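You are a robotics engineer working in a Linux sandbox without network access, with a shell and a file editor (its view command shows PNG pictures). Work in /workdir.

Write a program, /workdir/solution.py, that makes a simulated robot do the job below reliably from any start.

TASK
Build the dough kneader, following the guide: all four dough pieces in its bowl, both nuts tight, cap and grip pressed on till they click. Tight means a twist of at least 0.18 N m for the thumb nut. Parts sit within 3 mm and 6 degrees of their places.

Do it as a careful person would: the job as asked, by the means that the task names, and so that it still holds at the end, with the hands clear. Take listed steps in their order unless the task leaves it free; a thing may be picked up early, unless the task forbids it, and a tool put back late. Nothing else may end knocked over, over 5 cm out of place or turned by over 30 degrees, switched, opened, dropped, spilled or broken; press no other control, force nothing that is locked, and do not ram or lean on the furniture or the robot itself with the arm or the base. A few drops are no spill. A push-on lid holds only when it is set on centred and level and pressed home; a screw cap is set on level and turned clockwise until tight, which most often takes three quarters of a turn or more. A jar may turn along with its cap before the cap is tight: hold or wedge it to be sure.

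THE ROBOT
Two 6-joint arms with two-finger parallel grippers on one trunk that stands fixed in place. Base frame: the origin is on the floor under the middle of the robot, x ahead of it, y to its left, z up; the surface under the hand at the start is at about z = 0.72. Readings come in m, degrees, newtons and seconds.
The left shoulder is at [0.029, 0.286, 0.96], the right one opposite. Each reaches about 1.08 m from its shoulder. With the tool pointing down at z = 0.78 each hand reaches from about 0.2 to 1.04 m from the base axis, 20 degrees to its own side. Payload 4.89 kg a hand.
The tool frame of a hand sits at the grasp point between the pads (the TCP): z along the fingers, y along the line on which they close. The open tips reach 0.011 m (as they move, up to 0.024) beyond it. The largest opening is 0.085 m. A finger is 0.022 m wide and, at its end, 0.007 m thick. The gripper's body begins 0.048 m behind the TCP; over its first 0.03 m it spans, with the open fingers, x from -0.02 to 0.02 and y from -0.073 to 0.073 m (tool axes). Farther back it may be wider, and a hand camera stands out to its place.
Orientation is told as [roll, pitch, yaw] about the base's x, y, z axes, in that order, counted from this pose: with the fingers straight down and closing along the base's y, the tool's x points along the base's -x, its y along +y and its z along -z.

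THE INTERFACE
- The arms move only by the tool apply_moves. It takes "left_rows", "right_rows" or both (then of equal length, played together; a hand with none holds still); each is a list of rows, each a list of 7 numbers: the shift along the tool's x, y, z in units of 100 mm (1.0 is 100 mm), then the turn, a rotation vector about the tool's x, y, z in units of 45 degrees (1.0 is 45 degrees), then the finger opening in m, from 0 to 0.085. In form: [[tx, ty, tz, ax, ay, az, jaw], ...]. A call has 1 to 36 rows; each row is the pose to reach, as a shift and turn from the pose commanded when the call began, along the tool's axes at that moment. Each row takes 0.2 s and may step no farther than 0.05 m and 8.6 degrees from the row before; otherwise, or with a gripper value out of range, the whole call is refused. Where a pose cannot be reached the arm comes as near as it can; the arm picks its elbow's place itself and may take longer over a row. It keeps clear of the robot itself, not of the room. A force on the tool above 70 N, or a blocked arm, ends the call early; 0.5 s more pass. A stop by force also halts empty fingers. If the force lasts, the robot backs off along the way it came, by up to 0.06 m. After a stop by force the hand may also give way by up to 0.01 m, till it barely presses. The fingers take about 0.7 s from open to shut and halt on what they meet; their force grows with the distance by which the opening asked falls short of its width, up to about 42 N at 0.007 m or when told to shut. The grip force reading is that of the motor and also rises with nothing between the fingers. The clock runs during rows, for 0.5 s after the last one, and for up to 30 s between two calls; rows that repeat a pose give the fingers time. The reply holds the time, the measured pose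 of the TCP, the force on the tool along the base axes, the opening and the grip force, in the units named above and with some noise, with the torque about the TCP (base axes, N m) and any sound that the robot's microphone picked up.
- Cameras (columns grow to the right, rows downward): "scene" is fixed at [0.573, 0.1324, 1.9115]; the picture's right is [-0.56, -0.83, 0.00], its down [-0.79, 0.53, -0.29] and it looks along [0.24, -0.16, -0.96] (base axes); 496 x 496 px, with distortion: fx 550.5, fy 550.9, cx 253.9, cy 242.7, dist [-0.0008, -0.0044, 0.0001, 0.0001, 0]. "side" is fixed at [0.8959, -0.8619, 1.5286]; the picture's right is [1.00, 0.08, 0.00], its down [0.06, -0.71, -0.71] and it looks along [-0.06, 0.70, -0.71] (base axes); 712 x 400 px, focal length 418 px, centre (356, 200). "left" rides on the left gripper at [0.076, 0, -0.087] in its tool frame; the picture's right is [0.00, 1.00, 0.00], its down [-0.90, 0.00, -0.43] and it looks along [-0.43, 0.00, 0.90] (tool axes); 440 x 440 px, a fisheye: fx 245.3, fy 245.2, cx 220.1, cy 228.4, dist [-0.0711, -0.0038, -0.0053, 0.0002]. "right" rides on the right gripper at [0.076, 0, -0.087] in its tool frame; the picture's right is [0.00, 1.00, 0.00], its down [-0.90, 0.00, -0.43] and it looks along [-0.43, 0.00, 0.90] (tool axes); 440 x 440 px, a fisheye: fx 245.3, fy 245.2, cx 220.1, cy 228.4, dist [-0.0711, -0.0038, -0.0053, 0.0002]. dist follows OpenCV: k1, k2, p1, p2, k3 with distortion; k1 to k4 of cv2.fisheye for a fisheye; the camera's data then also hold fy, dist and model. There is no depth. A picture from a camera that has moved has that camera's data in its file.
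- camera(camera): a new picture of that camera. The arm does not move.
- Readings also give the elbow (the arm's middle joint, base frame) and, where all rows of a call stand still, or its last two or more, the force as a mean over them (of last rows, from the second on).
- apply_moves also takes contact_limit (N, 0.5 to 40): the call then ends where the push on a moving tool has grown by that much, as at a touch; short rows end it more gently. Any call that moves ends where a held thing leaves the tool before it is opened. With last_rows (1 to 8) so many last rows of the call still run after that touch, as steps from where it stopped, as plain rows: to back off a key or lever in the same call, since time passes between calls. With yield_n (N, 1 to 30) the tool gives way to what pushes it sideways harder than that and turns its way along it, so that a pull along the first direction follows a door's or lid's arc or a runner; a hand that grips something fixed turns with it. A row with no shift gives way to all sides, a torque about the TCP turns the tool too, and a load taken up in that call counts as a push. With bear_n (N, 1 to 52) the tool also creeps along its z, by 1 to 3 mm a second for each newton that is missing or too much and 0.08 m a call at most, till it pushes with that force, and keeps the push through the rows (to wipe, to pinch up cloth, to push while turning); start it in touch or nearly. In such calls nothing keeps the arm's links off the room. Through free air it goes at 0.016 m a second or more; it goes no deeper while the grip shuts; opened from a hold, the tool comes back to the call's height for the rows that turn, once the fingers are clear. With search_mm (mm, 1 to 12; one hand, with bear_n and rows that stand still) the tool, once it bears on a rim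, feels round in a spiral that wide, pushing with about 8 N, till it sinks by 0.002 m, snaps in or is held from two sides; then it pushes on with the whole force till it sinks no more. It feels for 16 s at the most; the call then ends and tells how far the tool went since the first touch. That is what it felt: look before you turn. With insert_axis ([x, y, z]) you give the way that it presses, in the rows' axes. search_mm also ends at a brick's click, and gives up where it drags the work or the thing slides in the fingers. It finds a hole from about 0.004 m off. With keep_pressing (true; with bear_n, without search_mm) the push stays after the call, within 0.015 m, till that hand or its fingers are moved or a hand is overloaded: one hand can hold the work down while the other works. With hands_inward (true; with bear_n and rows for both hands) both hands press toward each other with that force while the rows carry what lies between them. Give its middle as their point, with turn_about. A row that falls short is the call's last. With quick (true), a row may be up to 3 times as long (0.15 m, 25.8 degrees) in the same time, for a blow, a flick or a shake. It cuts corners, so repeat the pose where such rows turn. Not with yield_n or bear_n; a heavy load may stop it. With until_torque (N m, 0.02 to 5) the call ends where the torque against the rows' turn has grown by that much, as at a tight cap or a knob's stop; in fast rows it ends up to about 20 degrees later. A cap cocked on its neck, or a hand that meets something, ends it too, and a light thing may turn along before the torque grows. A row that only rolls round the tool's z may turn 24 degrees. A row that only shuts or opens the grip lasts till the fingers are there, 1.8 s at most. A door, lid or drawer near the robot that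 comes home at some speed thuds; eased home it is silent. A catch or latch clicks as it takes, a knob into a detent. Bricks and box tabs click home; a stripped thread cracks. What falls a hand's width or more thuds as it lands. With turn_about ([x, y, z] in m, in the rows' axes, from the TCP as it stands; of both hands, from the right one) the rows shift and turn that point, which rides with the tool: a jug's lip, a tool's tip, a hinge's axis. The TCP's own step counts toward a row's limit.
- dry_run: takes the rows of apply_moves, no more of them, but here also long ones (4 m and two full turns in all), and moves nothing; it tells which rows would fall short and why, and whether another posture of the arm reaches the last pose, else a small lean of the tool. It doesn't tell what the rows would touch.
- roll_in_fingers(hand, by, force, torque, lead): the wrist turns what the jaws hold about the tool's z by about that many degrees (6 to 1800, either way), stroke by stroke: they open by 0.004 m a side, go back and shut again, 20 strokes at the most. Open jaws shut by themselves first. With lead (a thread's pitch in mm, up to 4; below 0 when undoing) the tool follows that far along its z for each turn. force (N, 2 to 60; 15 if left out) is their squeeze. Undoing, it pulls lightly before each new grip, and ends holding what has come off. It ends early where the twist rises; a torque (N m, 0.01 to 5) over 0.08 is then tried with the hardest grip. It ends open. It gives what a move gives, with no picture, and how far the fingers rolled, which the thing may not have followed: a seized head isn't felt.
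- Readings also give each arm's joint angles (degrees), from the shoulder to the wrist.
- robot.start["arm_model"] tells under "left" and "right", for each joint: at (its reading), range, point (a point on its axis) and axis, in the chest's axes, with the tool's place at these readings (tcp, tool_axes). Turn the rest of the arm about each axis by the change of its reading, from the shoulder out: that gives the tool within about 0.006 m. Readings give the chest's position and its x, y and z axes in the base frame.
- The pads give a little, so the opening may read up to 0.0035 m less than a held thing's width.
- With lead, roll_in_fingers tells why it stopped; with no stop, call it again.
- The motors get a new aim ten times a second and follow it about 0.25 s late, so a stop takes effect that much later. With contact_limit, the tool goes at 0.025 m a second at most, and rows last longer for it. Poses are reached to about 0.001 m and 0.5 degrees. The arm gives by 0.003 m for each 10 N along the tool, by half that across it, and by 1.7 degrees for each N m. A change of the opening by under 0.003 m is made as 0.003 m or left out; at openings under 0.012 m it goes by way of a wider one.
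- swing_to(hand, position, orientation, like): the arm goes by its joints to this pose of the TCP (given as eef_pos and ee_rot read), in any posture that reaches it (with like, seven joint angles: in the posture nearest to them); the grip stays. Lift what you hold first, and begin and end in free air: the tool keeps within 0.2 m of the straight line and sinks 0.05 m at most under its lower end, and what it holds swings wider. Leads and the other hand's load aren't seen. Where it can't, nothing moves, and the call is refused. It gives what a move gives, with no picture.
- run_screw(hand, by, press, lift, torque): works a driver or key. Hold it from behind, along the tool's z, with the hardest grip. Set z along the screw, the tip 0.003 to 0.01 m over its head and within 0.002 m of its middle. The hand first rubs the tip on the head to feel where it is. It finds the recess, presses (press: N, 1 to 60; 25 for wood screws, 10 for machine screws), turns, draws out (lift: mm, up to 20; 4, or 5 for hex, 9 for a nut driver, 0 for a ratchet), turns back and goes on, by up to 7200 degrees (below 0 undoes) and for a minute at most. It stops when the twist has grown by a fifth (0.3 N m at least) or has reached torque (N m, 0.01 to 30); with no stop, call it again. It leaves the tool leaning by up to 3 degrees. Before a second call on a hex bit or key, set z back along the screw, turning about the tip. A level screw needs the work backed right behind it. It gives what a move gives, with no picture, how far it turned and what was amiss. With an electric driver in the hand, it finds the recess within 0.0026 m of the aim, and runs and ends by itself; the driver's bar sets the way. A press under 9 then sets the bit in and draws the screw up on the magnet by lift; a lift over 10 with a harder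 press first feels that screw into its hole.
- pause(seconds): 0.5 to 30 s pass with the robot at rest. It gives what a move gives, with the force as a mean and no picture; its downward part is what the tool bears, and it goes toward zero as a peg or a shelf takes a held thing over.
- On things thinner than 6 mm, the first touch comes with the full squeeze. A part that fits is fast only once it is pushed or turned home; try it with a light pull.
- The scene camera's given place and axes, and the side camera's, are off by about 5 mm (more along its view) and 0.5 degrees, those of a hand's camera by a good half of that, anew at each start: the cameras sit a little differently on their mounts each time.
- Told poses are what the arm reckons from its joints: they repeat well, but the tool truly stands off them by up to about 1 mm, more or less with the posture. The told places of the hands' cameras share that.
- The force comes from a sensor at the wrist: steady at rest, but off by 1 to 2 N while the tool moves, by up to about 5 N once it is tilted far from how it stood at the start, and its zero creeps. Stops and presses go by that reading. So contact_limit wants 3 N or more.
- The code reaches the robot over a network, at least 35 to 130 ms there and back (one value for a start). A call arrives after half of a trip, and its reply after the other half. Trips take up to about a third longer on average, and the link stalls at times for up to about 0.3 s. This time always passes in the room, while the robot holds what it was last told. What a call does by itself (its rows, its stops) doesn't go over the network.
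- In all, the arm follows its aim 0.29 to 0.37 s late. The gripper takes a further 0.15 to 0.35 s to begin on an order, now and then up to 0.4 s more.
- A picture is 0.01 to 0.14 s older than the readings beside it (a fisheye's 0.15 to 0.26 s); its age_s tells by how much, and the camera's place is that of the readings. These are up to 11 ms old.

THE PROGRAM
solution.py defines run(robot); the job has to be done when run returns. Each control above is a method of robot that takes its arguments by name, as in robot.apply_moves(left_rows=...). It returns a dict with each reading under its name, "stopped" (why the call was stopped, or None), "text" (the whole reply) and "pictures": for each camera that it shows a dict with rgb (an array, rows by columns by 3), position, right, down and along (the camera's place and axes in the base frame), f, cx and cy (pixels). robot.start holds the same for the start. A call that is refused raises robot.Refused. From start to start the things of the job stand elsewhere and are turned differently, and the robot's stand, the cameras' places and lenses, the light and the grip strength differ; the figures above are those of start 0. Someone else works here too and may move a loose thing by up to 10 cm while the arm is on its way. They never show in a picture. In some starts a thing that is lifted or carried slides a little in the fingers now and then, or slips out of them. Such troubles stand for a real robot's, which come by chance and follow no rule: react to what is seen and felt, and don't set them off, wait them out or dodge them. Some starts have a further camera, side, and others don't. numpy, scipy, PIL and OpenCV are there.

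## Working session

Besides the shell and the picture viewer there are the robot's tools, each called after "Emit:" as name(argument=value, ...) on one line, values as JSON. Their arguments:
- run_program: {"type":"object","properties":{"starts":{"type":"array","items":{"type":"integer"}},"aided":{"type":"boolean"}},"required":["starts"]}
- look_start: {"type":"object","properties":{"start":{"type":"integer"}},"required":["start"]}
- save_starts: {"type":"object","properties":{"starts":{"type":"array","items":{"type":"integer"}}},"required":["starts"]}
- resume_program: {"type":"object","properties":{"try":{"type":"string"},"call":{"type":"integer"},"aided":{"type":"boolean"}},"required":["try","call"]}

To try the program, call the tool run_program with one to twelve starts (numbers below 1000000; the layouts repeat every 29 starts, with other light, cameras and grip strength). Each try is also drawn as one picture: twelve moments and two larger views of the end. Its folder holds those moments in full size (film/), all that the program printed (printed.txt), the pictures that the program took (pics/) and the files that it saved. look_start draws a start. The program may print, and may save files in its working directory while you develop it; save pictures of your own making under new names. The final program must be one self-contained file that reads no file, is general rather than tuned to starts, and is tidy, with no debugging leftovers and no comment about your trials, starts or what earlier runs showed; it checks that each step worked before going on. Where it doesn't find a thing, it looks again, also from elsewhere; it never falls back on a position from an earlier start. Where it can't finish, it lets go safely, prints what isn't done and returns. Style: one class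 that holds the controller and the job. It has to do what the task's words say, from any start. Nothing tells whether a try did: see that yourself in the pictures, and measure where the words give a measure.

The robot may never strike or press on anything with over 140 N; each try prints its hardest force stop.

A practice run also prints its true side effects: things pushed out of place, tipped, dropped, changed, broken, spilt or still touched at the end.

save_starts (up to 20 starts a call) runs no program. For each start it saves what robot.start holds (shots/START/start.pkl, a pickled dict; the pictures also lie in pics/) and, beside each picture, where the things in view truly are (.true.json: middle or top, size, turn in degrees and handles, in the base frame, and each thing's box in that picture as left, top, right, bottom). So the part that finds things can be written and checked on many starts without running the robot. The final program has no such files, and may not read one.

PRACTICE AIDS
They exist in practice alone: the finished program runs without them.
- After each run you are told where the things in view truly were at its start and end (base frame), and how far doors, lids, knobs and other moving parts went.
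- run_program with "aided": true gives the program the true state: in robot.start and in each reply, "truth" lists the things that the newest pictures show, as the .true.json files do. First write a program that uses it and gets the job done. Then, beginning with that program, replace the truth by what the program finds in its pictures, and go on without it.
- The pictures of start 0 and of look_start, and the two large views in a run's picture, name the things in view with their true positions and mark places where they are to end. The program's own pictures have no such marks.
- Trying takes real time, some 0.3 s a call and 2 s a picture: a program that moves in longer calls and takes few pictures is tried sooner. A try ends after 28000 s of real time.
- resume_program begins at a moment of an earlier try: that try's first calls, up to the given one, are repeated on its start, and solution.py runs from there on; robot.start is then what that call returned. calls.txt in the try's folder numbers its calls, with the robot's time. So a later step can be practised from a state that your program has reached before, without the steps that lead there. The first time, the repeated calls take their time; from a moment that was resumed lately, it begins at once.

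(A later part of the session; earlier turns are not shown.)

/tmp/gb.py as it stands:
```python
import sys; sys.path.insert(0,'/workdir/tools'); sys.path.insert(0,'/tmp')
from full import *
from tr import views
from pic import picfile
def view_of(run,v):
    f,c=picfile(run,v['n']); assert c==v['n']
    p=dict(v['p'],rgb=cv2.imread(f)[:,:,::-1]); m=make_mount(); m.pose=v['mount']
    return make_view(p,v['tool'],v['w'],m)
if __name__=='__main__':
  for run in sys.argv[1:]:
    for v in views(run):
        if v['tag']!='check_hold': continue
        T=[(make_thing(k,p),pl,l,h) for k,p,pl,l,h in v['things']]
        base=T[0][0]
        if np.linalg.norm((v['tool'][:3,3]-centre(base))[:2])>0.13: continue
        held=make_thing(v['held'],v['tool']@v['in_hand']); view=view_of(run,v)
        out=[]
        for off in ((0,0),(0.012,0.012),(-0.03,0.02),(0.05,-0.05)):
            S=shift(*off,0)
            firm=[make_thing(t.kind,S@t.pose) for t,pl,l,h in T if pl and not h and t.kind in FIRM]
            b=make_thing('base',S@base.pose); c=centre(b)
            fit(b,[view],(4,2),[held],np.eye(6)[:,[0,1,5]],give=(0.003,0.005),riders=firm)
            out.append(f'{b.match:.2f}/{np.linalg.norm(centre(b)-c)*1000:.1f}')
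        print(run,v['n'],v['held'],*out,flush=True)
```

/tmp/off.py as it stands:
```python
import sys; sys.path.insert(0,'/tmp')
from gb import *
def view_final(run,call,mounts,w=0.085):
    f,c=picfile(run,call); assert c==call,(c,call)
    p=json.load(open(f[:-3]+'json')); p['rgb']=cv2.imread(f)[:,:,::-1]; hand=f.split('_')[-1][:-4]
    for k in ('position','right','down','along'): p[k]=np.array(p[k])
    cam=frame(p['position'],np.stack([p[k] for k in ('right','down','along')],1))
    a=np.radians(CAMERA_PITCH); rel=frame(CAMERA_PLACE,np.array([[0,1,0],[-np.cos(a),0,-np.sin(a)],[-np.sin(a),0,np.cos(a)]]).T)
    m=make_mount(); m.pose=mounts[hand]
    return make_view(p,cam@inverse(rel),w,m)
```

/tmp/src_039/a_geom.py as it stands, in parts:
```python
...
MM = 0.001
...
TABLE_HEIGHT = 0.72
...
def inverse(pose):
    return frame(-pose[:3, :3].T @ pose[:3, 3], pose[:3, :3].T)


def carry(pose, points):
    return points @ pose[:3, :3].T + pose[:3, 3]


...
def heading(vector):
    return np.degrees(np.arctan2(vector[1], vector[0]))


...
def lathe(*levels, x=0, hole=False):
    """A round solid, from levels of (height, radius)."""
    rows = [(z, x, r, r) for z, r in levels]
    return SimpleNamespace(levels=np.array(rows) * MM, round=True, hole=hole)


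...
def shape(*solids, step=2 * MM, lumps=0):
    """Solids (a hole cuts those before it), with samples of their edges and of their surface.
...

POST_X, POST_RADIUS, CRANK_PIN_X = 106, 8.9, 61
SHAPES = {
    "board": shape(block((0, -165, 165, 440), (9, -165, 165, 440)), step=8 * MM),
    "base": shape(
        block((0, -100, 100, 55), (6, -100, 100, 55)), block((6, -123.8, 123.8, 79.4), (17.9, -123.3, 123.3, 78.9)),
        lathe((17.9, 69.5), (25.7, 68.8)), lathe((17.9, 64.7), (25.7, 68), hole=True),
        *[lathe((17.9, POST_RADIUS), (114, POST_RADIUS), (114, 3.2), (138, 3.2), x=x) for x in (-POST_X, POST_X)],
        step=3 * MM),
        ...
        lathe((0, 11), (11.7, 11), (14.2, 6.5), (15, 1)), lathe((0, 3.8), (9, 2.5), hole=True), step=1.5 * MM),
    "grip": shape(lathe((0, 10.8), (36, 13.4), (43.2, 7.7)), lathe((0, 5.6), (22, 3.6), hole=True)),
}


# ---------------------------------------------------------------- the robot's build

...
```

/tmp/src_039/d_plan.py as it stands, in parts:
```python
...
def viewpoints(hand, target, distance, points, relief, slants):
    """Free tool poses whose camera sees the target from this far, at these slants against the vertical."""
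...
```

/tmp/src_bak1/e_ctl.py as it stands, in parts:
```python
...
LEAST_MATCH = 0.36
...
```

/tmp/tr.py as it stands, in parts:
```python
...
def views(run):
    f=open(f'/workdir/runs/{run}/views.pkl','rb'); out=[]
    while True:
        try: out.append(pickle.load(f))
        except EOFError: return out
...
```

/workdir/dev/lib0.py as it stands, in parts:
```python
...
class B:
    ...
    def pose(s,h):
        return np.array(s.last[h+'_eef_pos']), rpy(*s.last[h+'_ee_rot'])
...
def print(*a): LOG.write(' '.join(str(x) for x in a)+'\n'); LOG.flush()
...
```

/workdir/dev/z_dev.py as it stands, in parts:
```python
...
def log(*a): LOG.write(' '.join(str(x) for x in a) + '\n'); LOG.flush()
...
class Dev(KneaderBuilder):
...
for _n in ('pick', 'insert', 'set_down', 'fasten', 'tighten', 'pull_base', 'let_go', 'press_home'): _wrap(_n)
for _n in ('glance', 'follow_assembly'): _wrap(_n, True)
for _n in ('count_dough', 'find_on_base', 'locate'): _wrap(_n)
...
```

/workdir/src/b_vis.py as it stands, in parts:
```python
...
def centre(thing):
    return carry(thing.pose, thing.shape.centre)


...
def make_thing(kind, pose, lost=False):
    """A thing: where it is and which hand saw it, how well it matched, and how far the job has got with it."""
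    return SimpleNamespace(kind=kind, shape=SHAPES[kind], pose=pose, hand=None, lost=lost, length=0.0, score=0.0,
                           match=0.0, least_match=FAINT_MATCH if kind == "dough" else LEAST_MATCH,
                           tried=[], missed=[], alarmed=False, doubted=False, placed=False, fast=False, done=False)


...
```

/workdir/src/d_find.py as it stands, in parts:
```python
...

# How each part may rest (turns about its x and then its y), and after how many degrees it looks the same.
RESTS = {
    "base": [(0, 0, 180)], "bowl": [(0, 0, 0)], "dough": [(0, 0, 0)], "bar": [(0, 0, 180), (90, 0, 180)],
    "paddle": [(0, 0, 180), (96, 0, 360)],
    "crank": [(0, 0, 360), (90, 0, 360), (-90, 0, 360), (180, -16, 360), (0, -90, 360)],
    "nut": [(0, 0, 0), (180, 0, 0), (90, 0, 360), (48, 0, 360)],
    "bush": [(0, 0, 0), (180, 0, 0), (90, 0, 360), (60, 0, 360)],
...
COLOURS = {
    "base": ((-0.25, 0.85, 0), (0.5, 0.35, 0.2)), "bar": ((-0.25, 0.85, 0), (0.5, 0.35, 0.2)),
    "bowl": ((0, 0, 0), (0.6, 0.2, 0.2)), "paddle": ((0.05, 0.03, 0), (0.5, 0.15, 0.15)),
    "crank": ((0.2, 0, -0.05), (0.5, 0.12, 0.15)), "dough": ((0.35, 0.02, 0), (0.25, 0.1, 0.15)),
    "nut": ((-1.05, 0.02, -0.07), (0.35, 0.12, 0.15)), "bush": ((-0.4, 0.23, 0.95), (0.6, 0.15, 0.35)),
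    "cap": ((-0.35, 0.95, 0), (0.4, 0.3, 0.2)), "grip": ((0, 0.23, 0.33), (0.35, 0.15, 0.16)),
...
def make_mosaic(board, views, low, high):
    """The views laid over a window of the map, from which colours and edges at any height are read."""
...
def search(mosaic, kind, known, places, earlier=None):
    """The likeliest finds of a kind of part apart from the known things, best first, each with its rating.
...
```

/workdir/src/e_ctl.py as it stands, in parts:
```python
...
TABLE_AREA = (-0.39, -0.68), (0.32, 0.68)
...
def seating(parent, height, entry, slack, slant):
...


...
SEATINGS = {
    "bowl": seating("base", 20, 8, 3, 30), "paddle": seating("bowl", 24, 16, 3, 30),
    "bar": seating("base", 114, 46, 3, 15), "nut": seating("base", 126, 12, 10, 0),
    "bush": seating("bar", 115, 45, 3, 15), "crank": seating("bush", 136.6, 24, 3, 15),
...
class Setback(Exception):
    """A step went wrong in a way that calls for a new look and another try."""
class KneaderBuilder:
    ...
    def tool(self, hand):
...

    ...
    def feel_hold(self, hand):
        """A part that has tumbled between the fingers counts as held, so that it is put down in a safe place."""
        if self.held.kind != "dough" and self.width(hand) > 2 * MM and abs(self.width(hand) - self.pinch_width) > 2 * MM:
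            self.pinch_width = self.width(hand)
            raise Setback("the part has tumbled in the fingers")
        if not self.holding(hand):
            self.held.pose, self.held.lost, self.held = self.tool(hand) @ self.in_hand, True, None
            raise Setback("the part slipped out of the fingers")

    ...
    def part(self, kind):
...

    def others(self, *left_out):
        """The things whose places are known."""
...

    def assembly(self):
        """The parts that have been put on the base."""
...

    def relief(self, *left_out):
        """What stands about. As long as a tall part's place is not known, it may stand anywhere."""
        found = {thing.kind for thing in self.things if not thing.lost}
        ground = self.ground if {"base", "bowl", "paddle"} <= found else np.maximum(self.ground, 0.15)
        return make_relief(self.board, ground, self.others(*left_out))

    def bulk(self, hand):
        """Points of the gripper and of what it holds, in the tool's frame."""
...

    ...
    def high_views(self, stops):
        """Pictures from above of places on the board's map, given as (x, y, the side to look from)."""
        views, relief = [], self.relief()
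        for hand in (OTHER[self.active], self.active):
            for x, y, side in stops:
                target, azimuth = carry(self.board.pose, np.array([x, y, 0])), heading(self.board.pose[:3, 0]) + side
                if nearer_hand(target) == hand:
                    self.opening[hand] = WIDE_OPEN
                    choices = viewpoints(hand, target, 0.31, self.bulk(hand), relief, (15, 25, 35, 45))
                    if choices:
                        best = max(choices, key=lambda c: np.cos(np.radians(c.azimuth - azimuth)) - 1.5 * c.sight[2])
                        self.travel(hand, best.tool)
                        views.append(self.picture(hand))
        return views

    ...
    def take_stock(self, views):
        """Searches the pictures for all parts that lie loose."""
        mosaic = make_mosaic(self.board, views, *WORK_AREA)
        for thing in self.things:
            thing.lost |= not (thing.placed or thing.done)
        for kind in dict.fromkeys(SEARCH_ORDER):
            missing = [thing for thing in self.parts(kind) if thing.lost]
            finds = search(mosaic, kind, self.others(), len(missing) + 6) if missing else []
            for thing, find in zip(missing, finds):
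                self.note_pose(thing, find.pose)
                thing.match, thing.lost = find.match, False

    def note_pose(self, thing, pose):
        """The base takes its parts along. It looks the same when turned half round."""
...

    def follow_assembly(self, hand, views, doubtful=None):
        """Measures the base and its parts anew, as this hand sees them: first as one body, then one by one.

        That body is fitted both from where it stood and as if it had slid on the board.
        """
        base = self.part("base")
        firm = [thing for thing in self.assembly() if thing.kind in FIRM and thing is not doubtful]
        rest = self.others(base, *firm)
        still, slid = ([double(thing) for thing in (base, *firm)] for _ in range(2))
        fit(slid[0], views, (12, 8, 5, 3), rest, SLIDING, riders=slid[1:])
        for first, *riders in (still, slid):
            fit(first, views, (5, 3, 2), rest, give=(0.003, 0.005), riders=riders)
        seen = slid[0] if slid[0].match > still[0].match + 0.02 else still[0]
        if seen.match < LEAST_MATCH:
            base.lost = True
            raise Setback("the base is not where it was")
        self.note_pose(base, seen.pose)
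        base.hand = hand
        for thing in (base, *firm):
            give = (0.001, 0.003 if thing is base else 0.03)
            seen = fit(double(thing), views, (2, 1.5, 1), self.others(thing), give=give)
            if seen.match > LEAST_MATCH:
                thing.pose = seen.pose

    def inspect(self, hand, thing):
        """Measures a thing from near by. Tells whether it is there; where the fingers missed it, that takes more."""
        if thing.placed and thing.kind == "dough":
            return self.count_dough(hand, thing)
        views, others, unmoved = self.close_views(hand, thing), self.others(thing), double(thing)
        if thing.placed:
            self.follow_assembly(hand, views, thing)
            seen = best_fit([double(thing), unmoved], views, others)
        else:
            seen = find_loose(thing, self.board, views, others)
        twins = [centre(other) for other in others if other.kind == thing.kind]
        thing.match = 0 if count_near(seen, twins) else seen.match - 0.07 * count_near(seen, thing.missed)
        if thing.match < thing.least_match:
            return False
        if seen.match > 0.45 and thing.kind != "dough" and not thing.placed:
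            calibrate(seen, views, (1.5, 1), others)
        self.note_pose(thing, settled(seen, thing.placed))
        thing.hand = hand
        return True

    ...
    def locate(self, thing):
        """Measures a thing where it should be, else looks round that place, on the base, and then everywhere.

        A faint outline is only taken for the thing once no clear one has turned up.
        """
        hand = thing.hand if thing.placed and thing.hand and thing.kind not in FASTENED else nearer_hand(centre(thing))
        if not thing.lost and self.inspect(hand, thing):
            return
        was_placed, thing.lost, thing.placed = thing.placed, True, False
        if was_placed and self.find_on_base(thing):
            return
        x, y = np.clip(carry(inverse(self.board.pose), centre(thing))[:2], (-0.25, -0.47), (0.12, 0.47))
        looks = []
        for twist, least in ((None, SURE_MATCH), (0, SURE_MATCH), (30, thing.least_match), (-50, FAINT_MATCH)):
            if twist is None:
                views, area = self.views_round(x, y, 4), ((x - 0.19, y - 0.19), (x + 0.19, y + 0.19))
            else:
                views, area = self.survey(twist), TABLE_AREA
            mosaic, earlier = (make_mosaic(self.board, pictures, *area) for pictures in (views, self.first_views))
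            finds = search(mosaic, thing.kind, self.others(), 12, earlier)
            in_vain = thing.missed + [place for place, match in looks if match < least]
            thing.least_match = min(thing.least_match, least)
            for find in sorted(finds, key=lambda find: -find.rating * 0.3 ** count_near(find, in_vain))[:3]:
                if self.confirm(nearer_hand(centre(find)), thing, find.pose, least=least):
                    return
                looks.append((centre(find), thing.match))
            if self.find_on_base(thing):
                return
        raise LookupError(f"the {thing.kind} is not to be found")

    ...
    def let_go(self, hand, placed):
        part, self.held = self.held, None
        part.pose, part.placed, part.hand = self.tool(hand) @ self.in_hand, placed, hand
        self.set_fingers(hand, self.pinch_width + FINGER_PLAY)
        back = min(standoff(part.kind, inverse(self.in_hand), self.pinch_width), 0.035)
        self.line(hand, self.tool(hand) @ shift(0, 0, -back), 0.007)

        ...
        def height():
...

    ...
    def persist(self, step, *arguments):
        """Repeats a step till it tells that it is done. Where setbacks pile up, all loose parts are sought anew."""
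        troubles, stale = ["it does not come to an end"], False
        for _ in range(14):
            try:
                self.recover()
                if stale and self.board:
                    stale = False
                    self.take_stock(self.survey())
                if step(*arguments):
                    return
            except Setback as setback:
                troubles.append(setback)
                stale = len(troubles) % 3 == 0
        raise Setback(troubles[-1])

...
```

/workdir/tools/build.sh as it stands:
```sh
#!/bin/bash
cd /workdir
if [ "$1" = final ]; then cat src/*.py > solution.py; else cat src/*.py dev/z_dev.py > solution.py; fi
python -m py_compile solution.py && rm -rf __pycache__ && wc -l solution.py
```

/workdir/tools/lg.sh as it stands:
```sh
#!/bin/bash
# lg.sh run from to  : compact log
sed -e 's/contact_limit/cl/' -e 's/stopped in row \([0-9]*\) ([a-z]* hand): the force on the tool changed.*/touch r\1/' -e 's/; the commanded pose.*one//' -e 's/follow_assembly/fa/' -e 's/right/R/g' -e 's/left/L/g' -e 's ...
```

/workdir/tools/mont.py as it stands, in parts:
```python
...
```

```bash
cd /tmp && cat > /tmp/cmp.py <<'EOF'
from off import *
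def raised(kind,h):
    return [SimpleNamespace(levels=s.levels+[h*MM,0,0,0],round=s.round,hole=s.hole) for s in SHAPES[kind].solids]
t0=time.time()
SHAPES['c1']=shape(*SHAPES['base'].solids,*raised('bowl',20),step=3*MM)
SHAPES['c2']=shape(*SHAPES['base'].solids,*raised('bowl',20),*raised('bar',114),step=3*MM); print(time.time()-t0)
for k in ('c1','c2'): RESTS[k]=RESTS['base']; COLOURS[k]=COLOURS['base']
run='042_start305'; V=views(run)
for lo,hi,area in ((474,482,None),(483,532,TABLE_AREA),(533,581,TABLE_AREA)):
    vs=[v for v in V if lo<=v['n']<=hi]; ws=[view_of(run,v) for v in vs]; board=make_thing('board',vs[0]['board'])
    base=make_thing('base',vs[0]['things'][0][1]); known=[make_thing(k,p) for k,p,pl,l,h in vs[0]['things'] if not pl and not l]
    x,y=carry(inverse(board.pose),centre(base))[:2]
    mosaic=make_mosaic(board,ws,*(area or ((x-.19,y-.19),(x+.19,y+.19))))
    for k in ('base','c1','c2'):
        t0=time.time(); F=search(mosaic,k,known,6)
        print(lo,k,f'{time.time()-t0:.0f}s',[(round(f.match,2),round(f.rating),((f.pose-base.pose)[:3,3]*1000).round().tolist(),round(heading(f.pose[:3,0]))) for f in F[:3]],flush=True)
EOF
OMP_NUM_THREADS=1 python cmp.py
```

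```text
0.13211464881896973
474 base 12s []
474 c1 14s [(np.float64(0.29), 661, [3.0, 0.0, -0.0], 4)]
474 c2 16s [(np.float64(0.42), 3147, [3.0, 1.0, -1.0], -176)]
483 base 14s []
483 c1 16s [(np.float64(0.3), 287, [1.0, -0.0, -1.0], 4)]
483 c2 17s [(np.float64(0.4), 1072, [2.0, 1.0, -0.0], 4)]
533 base 13s []
533 c1 17s [(np.float64(0.33), 460, [3.0, 0.0, -0.0], 4)]
533 c2 16s [(np.float64(0.42), 1122, [3.0, 1.0, -0.0], 4)]
```

```bash
cd /workdir && python - <<'EOF'
def edit(p):
    global s,path
    path=p; s=open(p).read()
def rep(a,b):
    global s
    assert s.count(a)==1,a
    s=s.replace(a,b); open(path,'w').write(s)
edit('src/a_geom.py')
rep('''POST_X, POST_RADIUS, CRANK_PIN_X = 106, 8.9, 61
''','''def laden(below, above, height):
    """One shape that stands on another at this height."""
    lifted = [SimpleNamespace(levels=solid.levels + [height * MM, 0, 0, 0], round=solid.round, hole=solid.hole)
              for solid in above.solids]
    return shape(*below.solids, *lifted, step=3 * MM)


POST_X, POST_RADIUS, CRANK_PIN_X, BOWL_SEAT, BAR_SEAT = 106, 8.9, 61, 20, 114
''')
rep('''lathe((0, 5.6), (22, 3.6), hole=True)),
}
''','''lathe((0, 5.6), (22, 3.6), hole=True)),
}
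SHAPES["base with bowl"] = laden(SHAPES["base"], SHAPES["bowl"], BOWL_SEAT)
SHAPES["base with bar"] = laden(SHAPES["base with bowl"], SHAPES["bar"], BAR_SEAT)
''')
rep("lathe((17.9, POST_RADIUS), (114, POST_RADIUS), (114, 3.2), (138, 3.2), x=x)","lathe((17.9, POST_RADIUS), (BAR_SEAT, POST_RADIUS), (BAR_SEAT, 3.2), (138, 3.2), x=x)")
edit('src/d_find.py')
rep('''RESTS = {
    "base": [(0, 0, 180)], "bowl": [(0, 0, 0)], "dough": [(0, 0, 0)], "bar": [(0, 0, 180), (90, 0, 180)],
''','''RESTS = {
    **dict.fromkeys(BASES, [(0, 0, 180)]),
    "bowl": [(0, 0, 0)], "dough": [(0, 0, 0)], "bar": [(0, 0, 180), (90, 0, 180)],
''')
rep('''# How each part may rest''','''BASES = ("base", "base with bowl", "base with bar")
# How each part may rest''')
rep('''    "base": ((-0.25, 0.85, 0), (0.5, 0.35, 0.2)), "bar": ((-0.25, 0.85, 0), (0.5, 0.35, 0.2)),
''','''    **dict.fromkeys((*BASES, "bar"), ((-0.25, 0.85, 0), (0.5, 0.35, 0.2))),
''')
edit('src/e_ctl.py')
rep('seating("base", 20, 8, 3, 30)','seating("base", BOWL_SEAT, 8, 3, 30)')
rep('seating("base", 114, 46, 3, 15)','seating("base", BAR_SEAT, 46, 3, 15)')
rep('''        ground = self.ground if {"base", "bowl", "paddle"} <= found else np.maximum(self.ground, 0.15)
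''','''        tops = [carry(thing.pose, thing.shape.cloud)[:, 2].max() - TABLE_HEIGHT for thing in self.assembly()]
        tallest = 0.15 if "base" in found else max([0.15, *tops])
        ground = self.ground if {"base", "bowl", "paddle"} <= found else np.maximum(self.ground, np.float32(tallest))
''')
rep('''                    choices = viewpoints(hand, target, 0.31, self.bulk(hand), relief, (15, 25, 35, 45))
''','''                    choices = viewpoints(hand, target, 0.31, self.bulk(hand), relief, (15, 25, 35, 45))
                    choices = choices or viewpoints(hand, target, 0.38, self.bulk(hand), relief, (15, 25, 35, 45))
''')
rep("finds = search(mosaic, kind, self.others(), len(missing) + 6) if missing else []","finds = search(mosaic, self.guise(kind), self.others(), len(missing) + 6) if missing else []")
rep("finds = search(mosaic, thing.kind, self.others(), 12, earlier)","finds = search(mosaic, self.guise(thing.kind), self.others(), 12, earlier)")
rep('''    def relief(self, *left_out):''','''    def guise(self, kind):
        """The shape to seek a part by: the base shows the large parts that have been put on it."""
        return BASES[self.part("bowl").placed + self.part("bar").placed] if kind == "base" else kind

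    def relief(self, *left_out):''')
rep('''    def follow_assembly(self, hand, views, doubtful=None):
        """Measures the base and its parts anew, as this hand sees them: first as one body, then one by one.

        That body is fitted both from where it stood and as if it had slid on the board.
        """''','''    def measure_assembly(self, hand, views, doubtful=None):
        """Measures the base and its parts as this hand sees them, first as one body. Tells whether it is there.

        That body is fitted both from where it stood and as if it had slid on the board.
        """''')
rep('''        if seen.match < LEAST_MATCH:
            base.lost = True
            raise Setback("the base is not where it was")
        self.note_pose(base, seen.pose)''','''        base.match = seen.match
        if seen.match < LEAST_MATCH:
            return False
        self.note_pose(base, seen.pose)''')
rep('''                thing.pose = seen.pose

''','''                thing.pose = seen.pose
        return True

    def follow_assembly(self, hand, views, doubtful=None):
        if not self.measure_assembly(hand, views, doubtful):
            self.part("base").lost = True
            raise Setback("the base is not where it was")

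''')
rep('''        if thing.placed:
            self.follow_assembly(hand, views, thing)
            seen =''','''        if thing.kind == "base" and self.assembly():
            return self.measure_assembly(hand, views)
        if thing.placed:
            self.follow_assembly(hand, views, thing)
            seen =''')
EOF
sed -i "s/for _n in ('glance', 'follow_assembly')/for _n in ('glance', 'follow_assembly')/" dev/z_dev.py
cat > /tmp/x_wrong.py <<'EOF'
_ip = Dev.in_place
WRONG = {'nut': 2, 'cap': 1, 'grip': 1}
def in_place(self, part):
    ok = _ip(self, part)
    if ok and part.fast and WRONG.get(part.kind):
        WRONG[part.kind] -= 1; log('  FORCED WRONG'); return False
    return ok
Dev.in_place = in_place
EOF
python tools/mk.py 041_start305 461 /tmp/x_wrong.py
```

```text
ok
```

Emit:
resume_program(try="041_start305", call=461, aided=true)

```text
start 305: the program ran to its end; ended at 2225 s after 324 calls; force stops 0; side effects: none; picture: runs/043_start305/film.png
truly, at the start (base frame, m): kneader base middle [0.718, -0.134, 0.797], turned -176.0 degrees; kneader bowl middle [0.882, 0.155, 0.769], turned -90.0 degrees; dough paddle middle [0.917, -0.325, 0.797], turned -90.0 degrees; dough piece middle [0.755, 0.265, 0.745], turned 132.0 degrees; dough piece middle [0.62, 0.235, 0.737], turned -45.0 degrees; dough piece middle [0.755, 0.147, 0.745], turned -103.0 degrees; dough piece middle [0.675, 0.071, 0.745], turned -169.0 degrees; cross bar middle [0.838, -0.382, 0.735], turned -91.0 degrees; brass bush middle [0.687, -0.424, 0.739], turned 95.0 degrees; crank arm middle [0.684, -0.303, 0.747], turned 73.0 degrees; thumb nut middle [0.995, -0.514, 0.733], turned -175.0 degrees; thumb nut middle [0.933, -0.516, 0.738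], turned -14.0 degrees; red cap middle [0.684, -0.589, 0.727], turned -54.0 degrees; wooden grip middle [0.68, 0.331, 0.741], turned 171.0 degrees
truly, at the end (base frame, m): kneader base middle [0.719, -0.135, 0.797], turned -176.0 degrees; kneader bowl middle [0.72, -0.133, 0.788], turned -118.0 degrees; dough paddle middle [0.72, -0.134, 0.82], turned 3.0 degrees; dough piece middle [0.746, -0.162, 0.768], turned 97.0 degrees; dough piece middle [0.739, -0.11, 0.769], turned 14.0 degrees; dough piece middle [0.694, -0.162, 0.767], turned -43.0 degrees; dough piece middle [0.687, -0.112, 0.767], turned 174.0 degrees; cross bar middle [0.718, -0.134, 0.848], turned 4.0 degrees; brass bush middle [0.719, -0.134, 0.853], turned -158.0 degrees; crank arm middle [0.75, -0.133, 0.882], turned 2.0 degrees; thumb nut middle [0.824, -0.127, 0.864], turned -162.0 degrees; thumb nut middle [0.613, -0.142, 0.861], turned 12.0 degrees; red cap middle [0.72, -0.134, 0.888], turned 53.0 degrees; wooden grip middle [0.781, -0.132, 0.9], turned 171.0 degrees; napkin middle [0.611, 0.489, 0.72], its own corners [[0.478, 0.625, 0.721], [0.474, 0.365, 0.721], [0.737, 0.358, 0.721], [0.741, 0.618, 0.722]], 100% lying open; kitchen scale tare button middle [0.225, -0.689, 0.779], slid to -0.0 (shut 0.0, open 0.002)
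truly, parts that move: kitchen scale tare button slides from 0 (shut) to 2 (open) mm: -0 at the start, -0 to -0 on the way, -0 at the end
The kneader is built.
```

```bash
cd /workdir && r=$(ls runs | tail -1); echo $r; tools/lg.sh $r "" "" | grep -vE "^     fit|^   # [0-9]+ camera" | awk '/advance bush/{b=1} !b || /^==|inspect|in_place|SETB|FORCED|views till|END/' | cut -c1-170 | head -130
```

```text
043_start305
== find_parts  call 461 t 1376 cpu 0 pics 0
== set_up_base  call 461 t 1376 cpu 0 pics 0
  > locate base
   views till # 467
  inspect R base  True 0.54 at [715.4 -134.1 797.0] lean 0.4 yaw 4 | minus truth [-1.6 -0.1 -0.0] tilt 1 yaw -176.0
== advance nut call 467 t 1388 cpu 2 pics 3
  > locate nut
   views till # 473
  > fa R nut
  inspect R nut placed True 0.66 at [821.5 -126.1 864.0] lean 1.9 yaw -2 | minus truth [-0.5 0.9 -0.0] tilt 1 yaw -162.0
  in_place nut True [ 2.6 -0.5  1.5]  fast True
  FORCED WRONG
  SETBACK the nut is not seen where it was felt to take
== advance nut call 473 t 1400 cpu 5 pics 6
  > locate base
   high views till # 482
   views till # 488
  inspect R base  True 0.55 at [714.5 -133.8 797.7] lean 0.7 yaw 4 | minus truth [-2.5 0.2 0.7] tilt 1 yaw -176.0
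  > locate nut
   views till # 494
  > fa R nut
  inspect R nut placed True 0.64 at [821.4 -126.0 864.1] lean 2.0 yaw -3 | minus truth [-0.6 1.0 0.1] tilt 1 yaw -162.0
  in_place nut True [ 2.4 -0.6  1.6]  fast True
  FORCED WRONG
  > pick R nut
  > glance nut
   # 497 1483s R=6 cl=5 [819.7 -125.9 904.7] [-0.1, -1.9, 12.2] F [-0.1, -0.8, 0.7] w 39.6 f 0.2  
   # 498 1485s R=7 cl=5 [821.0 -125.8 883.2] [-0.6, -1.7, 12.2] F [0.0, -0.9, 1.0] w 39.6 f 0.1  
   # 499 1487s R=4 cl=3 [820.5 -126.0 880.9] [-0.3, -2.1, 12.2] F [0.1, -1.4, 0.7] w 39.6 f 0.1  
   # 500 1489s R=4 [820.6 -126.2 880.9] [-0.4, -2.1, 12.2] F [1.0, -2.6, 0.8] w 28.8 f 36.0  
   # 501 1491s R=5 cl=20 [820.8 -126.4 884.3] [-0.4, -1.8, 12.0] F [5.2, -1.1, -6.7] w 28.8 f 36.0 STOP touch r5
   # 502 1492s R=3 cl=30 [821.5 -126.2 882.8] [-0.4, -2.1, 11.9] F [8.6, -0.9, -3.4] w 28.8 f 36.0  
  > let_go R
   # 503 1495s R=4 [821.0 -126.1 883.2] [-0.2, -2.1, 11.9] F [-0.1, -1.4, 0.7] w 41.6 f 0.1  
   # 504 1496s R=5 [817.2 -126.0 906.5] [-0.6, -2.0, 12.3] F [-0.8, -1.1, 0.9] w 41.6 f 0.1  
  SETBACK the nut does not come loose
   high views till # 554
  found base 0.56 [714.1 -133.7 798.0] 0 
  found bowl 0.59 [716.3 -132.3 787.5] 0 
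  found bar 0.60 [715.1 -133.3 848.4] 0 
  found paddle 0.45 [715.7 -133.3 820.2] 1 
  found dough 0.62 [734.9 -107.4 770.4] 0 
  found dough 0.64 [689.8 -161.0 765.2] 0 
  found dough 0.78 [741.9 -161.5 766.2] 0 
  found dough 0.62 [682.2 -110.8 765.1] 0 
  found crank 0.52 [682.8 -302.3 747.9] 2 
  found nut 0.64 [609.4 -141.3 862.9] 1 
  found nut 0.64 [822.4 -126.1 866.0] 2 
  found bush 0.62 [686.4 -423.5 740.3] 1 
  found cap 0.63 [683.3 -587.9 728.5] 2 
  found grip 0.53 [679.1 330.9 741.0] 85 
== advance nut call 554 t 1607 cpu 60 pics 37
  > locate nut
   views till # 560
  > fa R nut
  inspect R nut placed True 0.62 at [823.9 -127.0 863.6] lean 1.2 yaw -3 | minus truth [-0.1 0.0 -0.4] tilt 1 yaw -163.0
  in_place nut True [ 2.5 -0.5  1.1]  fast True
== advance bush call 560 t 1634 cpu 62 pics 40
   views till # 566
  inspect R bush  True 0.58 at [686.7 -423.6 739.4] lean 0.0 yaw -1 | minus truth [-0.3 0.4 0.4] tilt 0 yaw 95.0
== advance bush call 581 t 1684 cpu 66 pics 45
   views till # 587
  inspect R bush placed True 0.59 at [718.0 -133.9 853.3] lean 0.5 yaw 110 | minus truth [-1.0 0.1 0.3] tilt 1 yaw -158.0
  in_place bush True [ 0.3 -0.7  0.1]  fast False
== advance crank call 587 t 1695 cpu 68 pics 48
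   views till # 593
  inspect R crank  True 0.47 at [683.1 -302.3 747.0] lean 1.3 yaw 73 | minus truth [0.1 0.7 0.0] tilt 0 yaw 73.0
== advance crank call 608 t 1750 cpu 75 pics 53
   views till # 614
  inspect R crank placed True 0.55 at [749.5 -132.0 880.8] lean 5.2 yaw 4 | minus truth [-0.5 0.0 -0.2] tilt 5 yaw 4.0
  in_place crank True [0.6 1.  5.6] turn -0.2 fast False
== advance cap call 614 t 1762 cpu 78 pics 56
   views till # 620
  inspect R cap  True 0.60 at [684.1 -588.0 727.2] lean 0.0 yaw -1 | minus truth [0.1 1.0 0.2] tilt 0 yaw -54.0
== advance cap call 638 t 1817 cpu 80 pics 61
   views till # 644
  inspect R cap placed True 0.54 at [718.9 -133.8 887.6] lean 0.1 yaw 110 | minus truth [-0.1 0.2 -0.4] tilt 0 yaw 54.0
  in_place cap True [ 0.9 -0.1  0.7]  fast True
  FORCED WRONG
  SETBACK the cap is not seen where it was felt to take
== advance cap call 644 t 1829 cpu 82 pics 64
   high views till # 653
   views till # 659
  inspect R base  True 0.54 at [717.6 -134.7 797.2] lean 0.8 yaw 4 | minus truth [-1.4 -0.7 0.2] tilt 1 yaw -176.0
   views till # 665
  inspect R cap placed True 0.57 at [719.2 -133.9 887.9] lean 1.3 yaw 111 | minus truth [0.2 0.1 -0.1] tilt 0 yaw 54.0
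  in_place cap True [ 1.1 -0.2  0.6]  fast True
== advance grip call 665 t 1904 cpu 117 pics 74
   views till # 672
  inspect L grip  True 0.55 at [679.5 330.7 741.4] lean 85.5 yaw 161 | minus truth [-0.5 -0.3 0.4] tilt 85 yaw 171.0
== advance grip call 688 t 1961 cpu 120 pics 79
   views till # 696
  inspect R grip  True 0.48 at [559.8 -372.1 732.6] lean 85.2 yaw 46 | minus truth [-0.2 0.9 0.6] tilt 85 yaw 55.0
== advance grip call 712 t 2016 cpu 122 pics 84
   views till # 719
  inspect R grip  True 0.50 at [706.4 -451.6 750.5] lean 0.0 yaw 76 | minus truth [-0.6 0.4 0.5] tilt 0 yaw 138.0
== advance grip call 733 t 2062 cpu 123 pics 89
   views till # 739
  inspect R grip placed True 0.54 at [780.4 -131.9 901.5] lean 1.6 yaw 107 | minus truth [-0.6 0.1 0.5] tilt 1 yaw 171.0
  in_place grip True [ 0.5 -0.2  2.2]  fast False
== advance grip call 757 t 2129 cpu 126 pics 92
   views till # 763
  inspect R grip placed True 0.53 at [780.6 -131.6 900.2] lean 1.4 yaw 109 | minus truth [-0.4 0.4 0.2] tilt 1 yaw 171.0
  in_place grip True [ 0.3 -1.3  2.1]  fast True
  FORCED WRONG
  SETBACK the grip is not seen where it was felt to take
== advance grip call 763 t 2142 cpu 129 pics 95
   high views till # 772
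   views till # 778
  inspect R base  True 0.53 at [718.4 -134.5 797.3] lean 0.4 yaw 4 | minus truth [-0.6 0.5 0.3] tilt 1 yaw -176.0
   views till # 784
  inspect R grip placed True 0.55 at [780.5 -131.4 900.3] lean 1.2 yaw 110 | minus truth [-0.5 0.6 0.3] tilt 1 yaw 171.0
  in_place grip True [ 0.3 -0.9  1.7]  fast True
END call 785 t 2225 cpu 165 pics 105
```

```bash
cd /workdir && python - <<'EOF'
p='src/e_ctl.py'; s=open(p).read()
a='''                troubles.append(setback)
'''
assert s.count(a)==1
s=s.replace(a,'''                print(f"Setback: {setback}.")
'''+a)
a='''raise Setback("the part has tumbled in the fingers")'''
assert s.count(a)==1
s=s.replace(a,'''raise Setback(f"the {self.held.kind} has tumbled in the fingers")''')
a='''            self.held.pose, self.held.lost, self.held = self.tool(hand) @ self.in_hand, True, None
            raise Setback("the part slipped out of the fingers")'''
assert s.count(a)==1
s=s.replace(a,'''            part, self.held = self.held, None
            part.pose, part.lost = self.tool(hand) @ self.in_hand, True
            raise Setback(f"the {part.kind} slipped out of the fingers")''')
open(p,'w').write(s)
EOF
tools/build.sh final; python -m pyflakes solution.py 2>/dev/null | head
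```

```text
2110 solution.py
```

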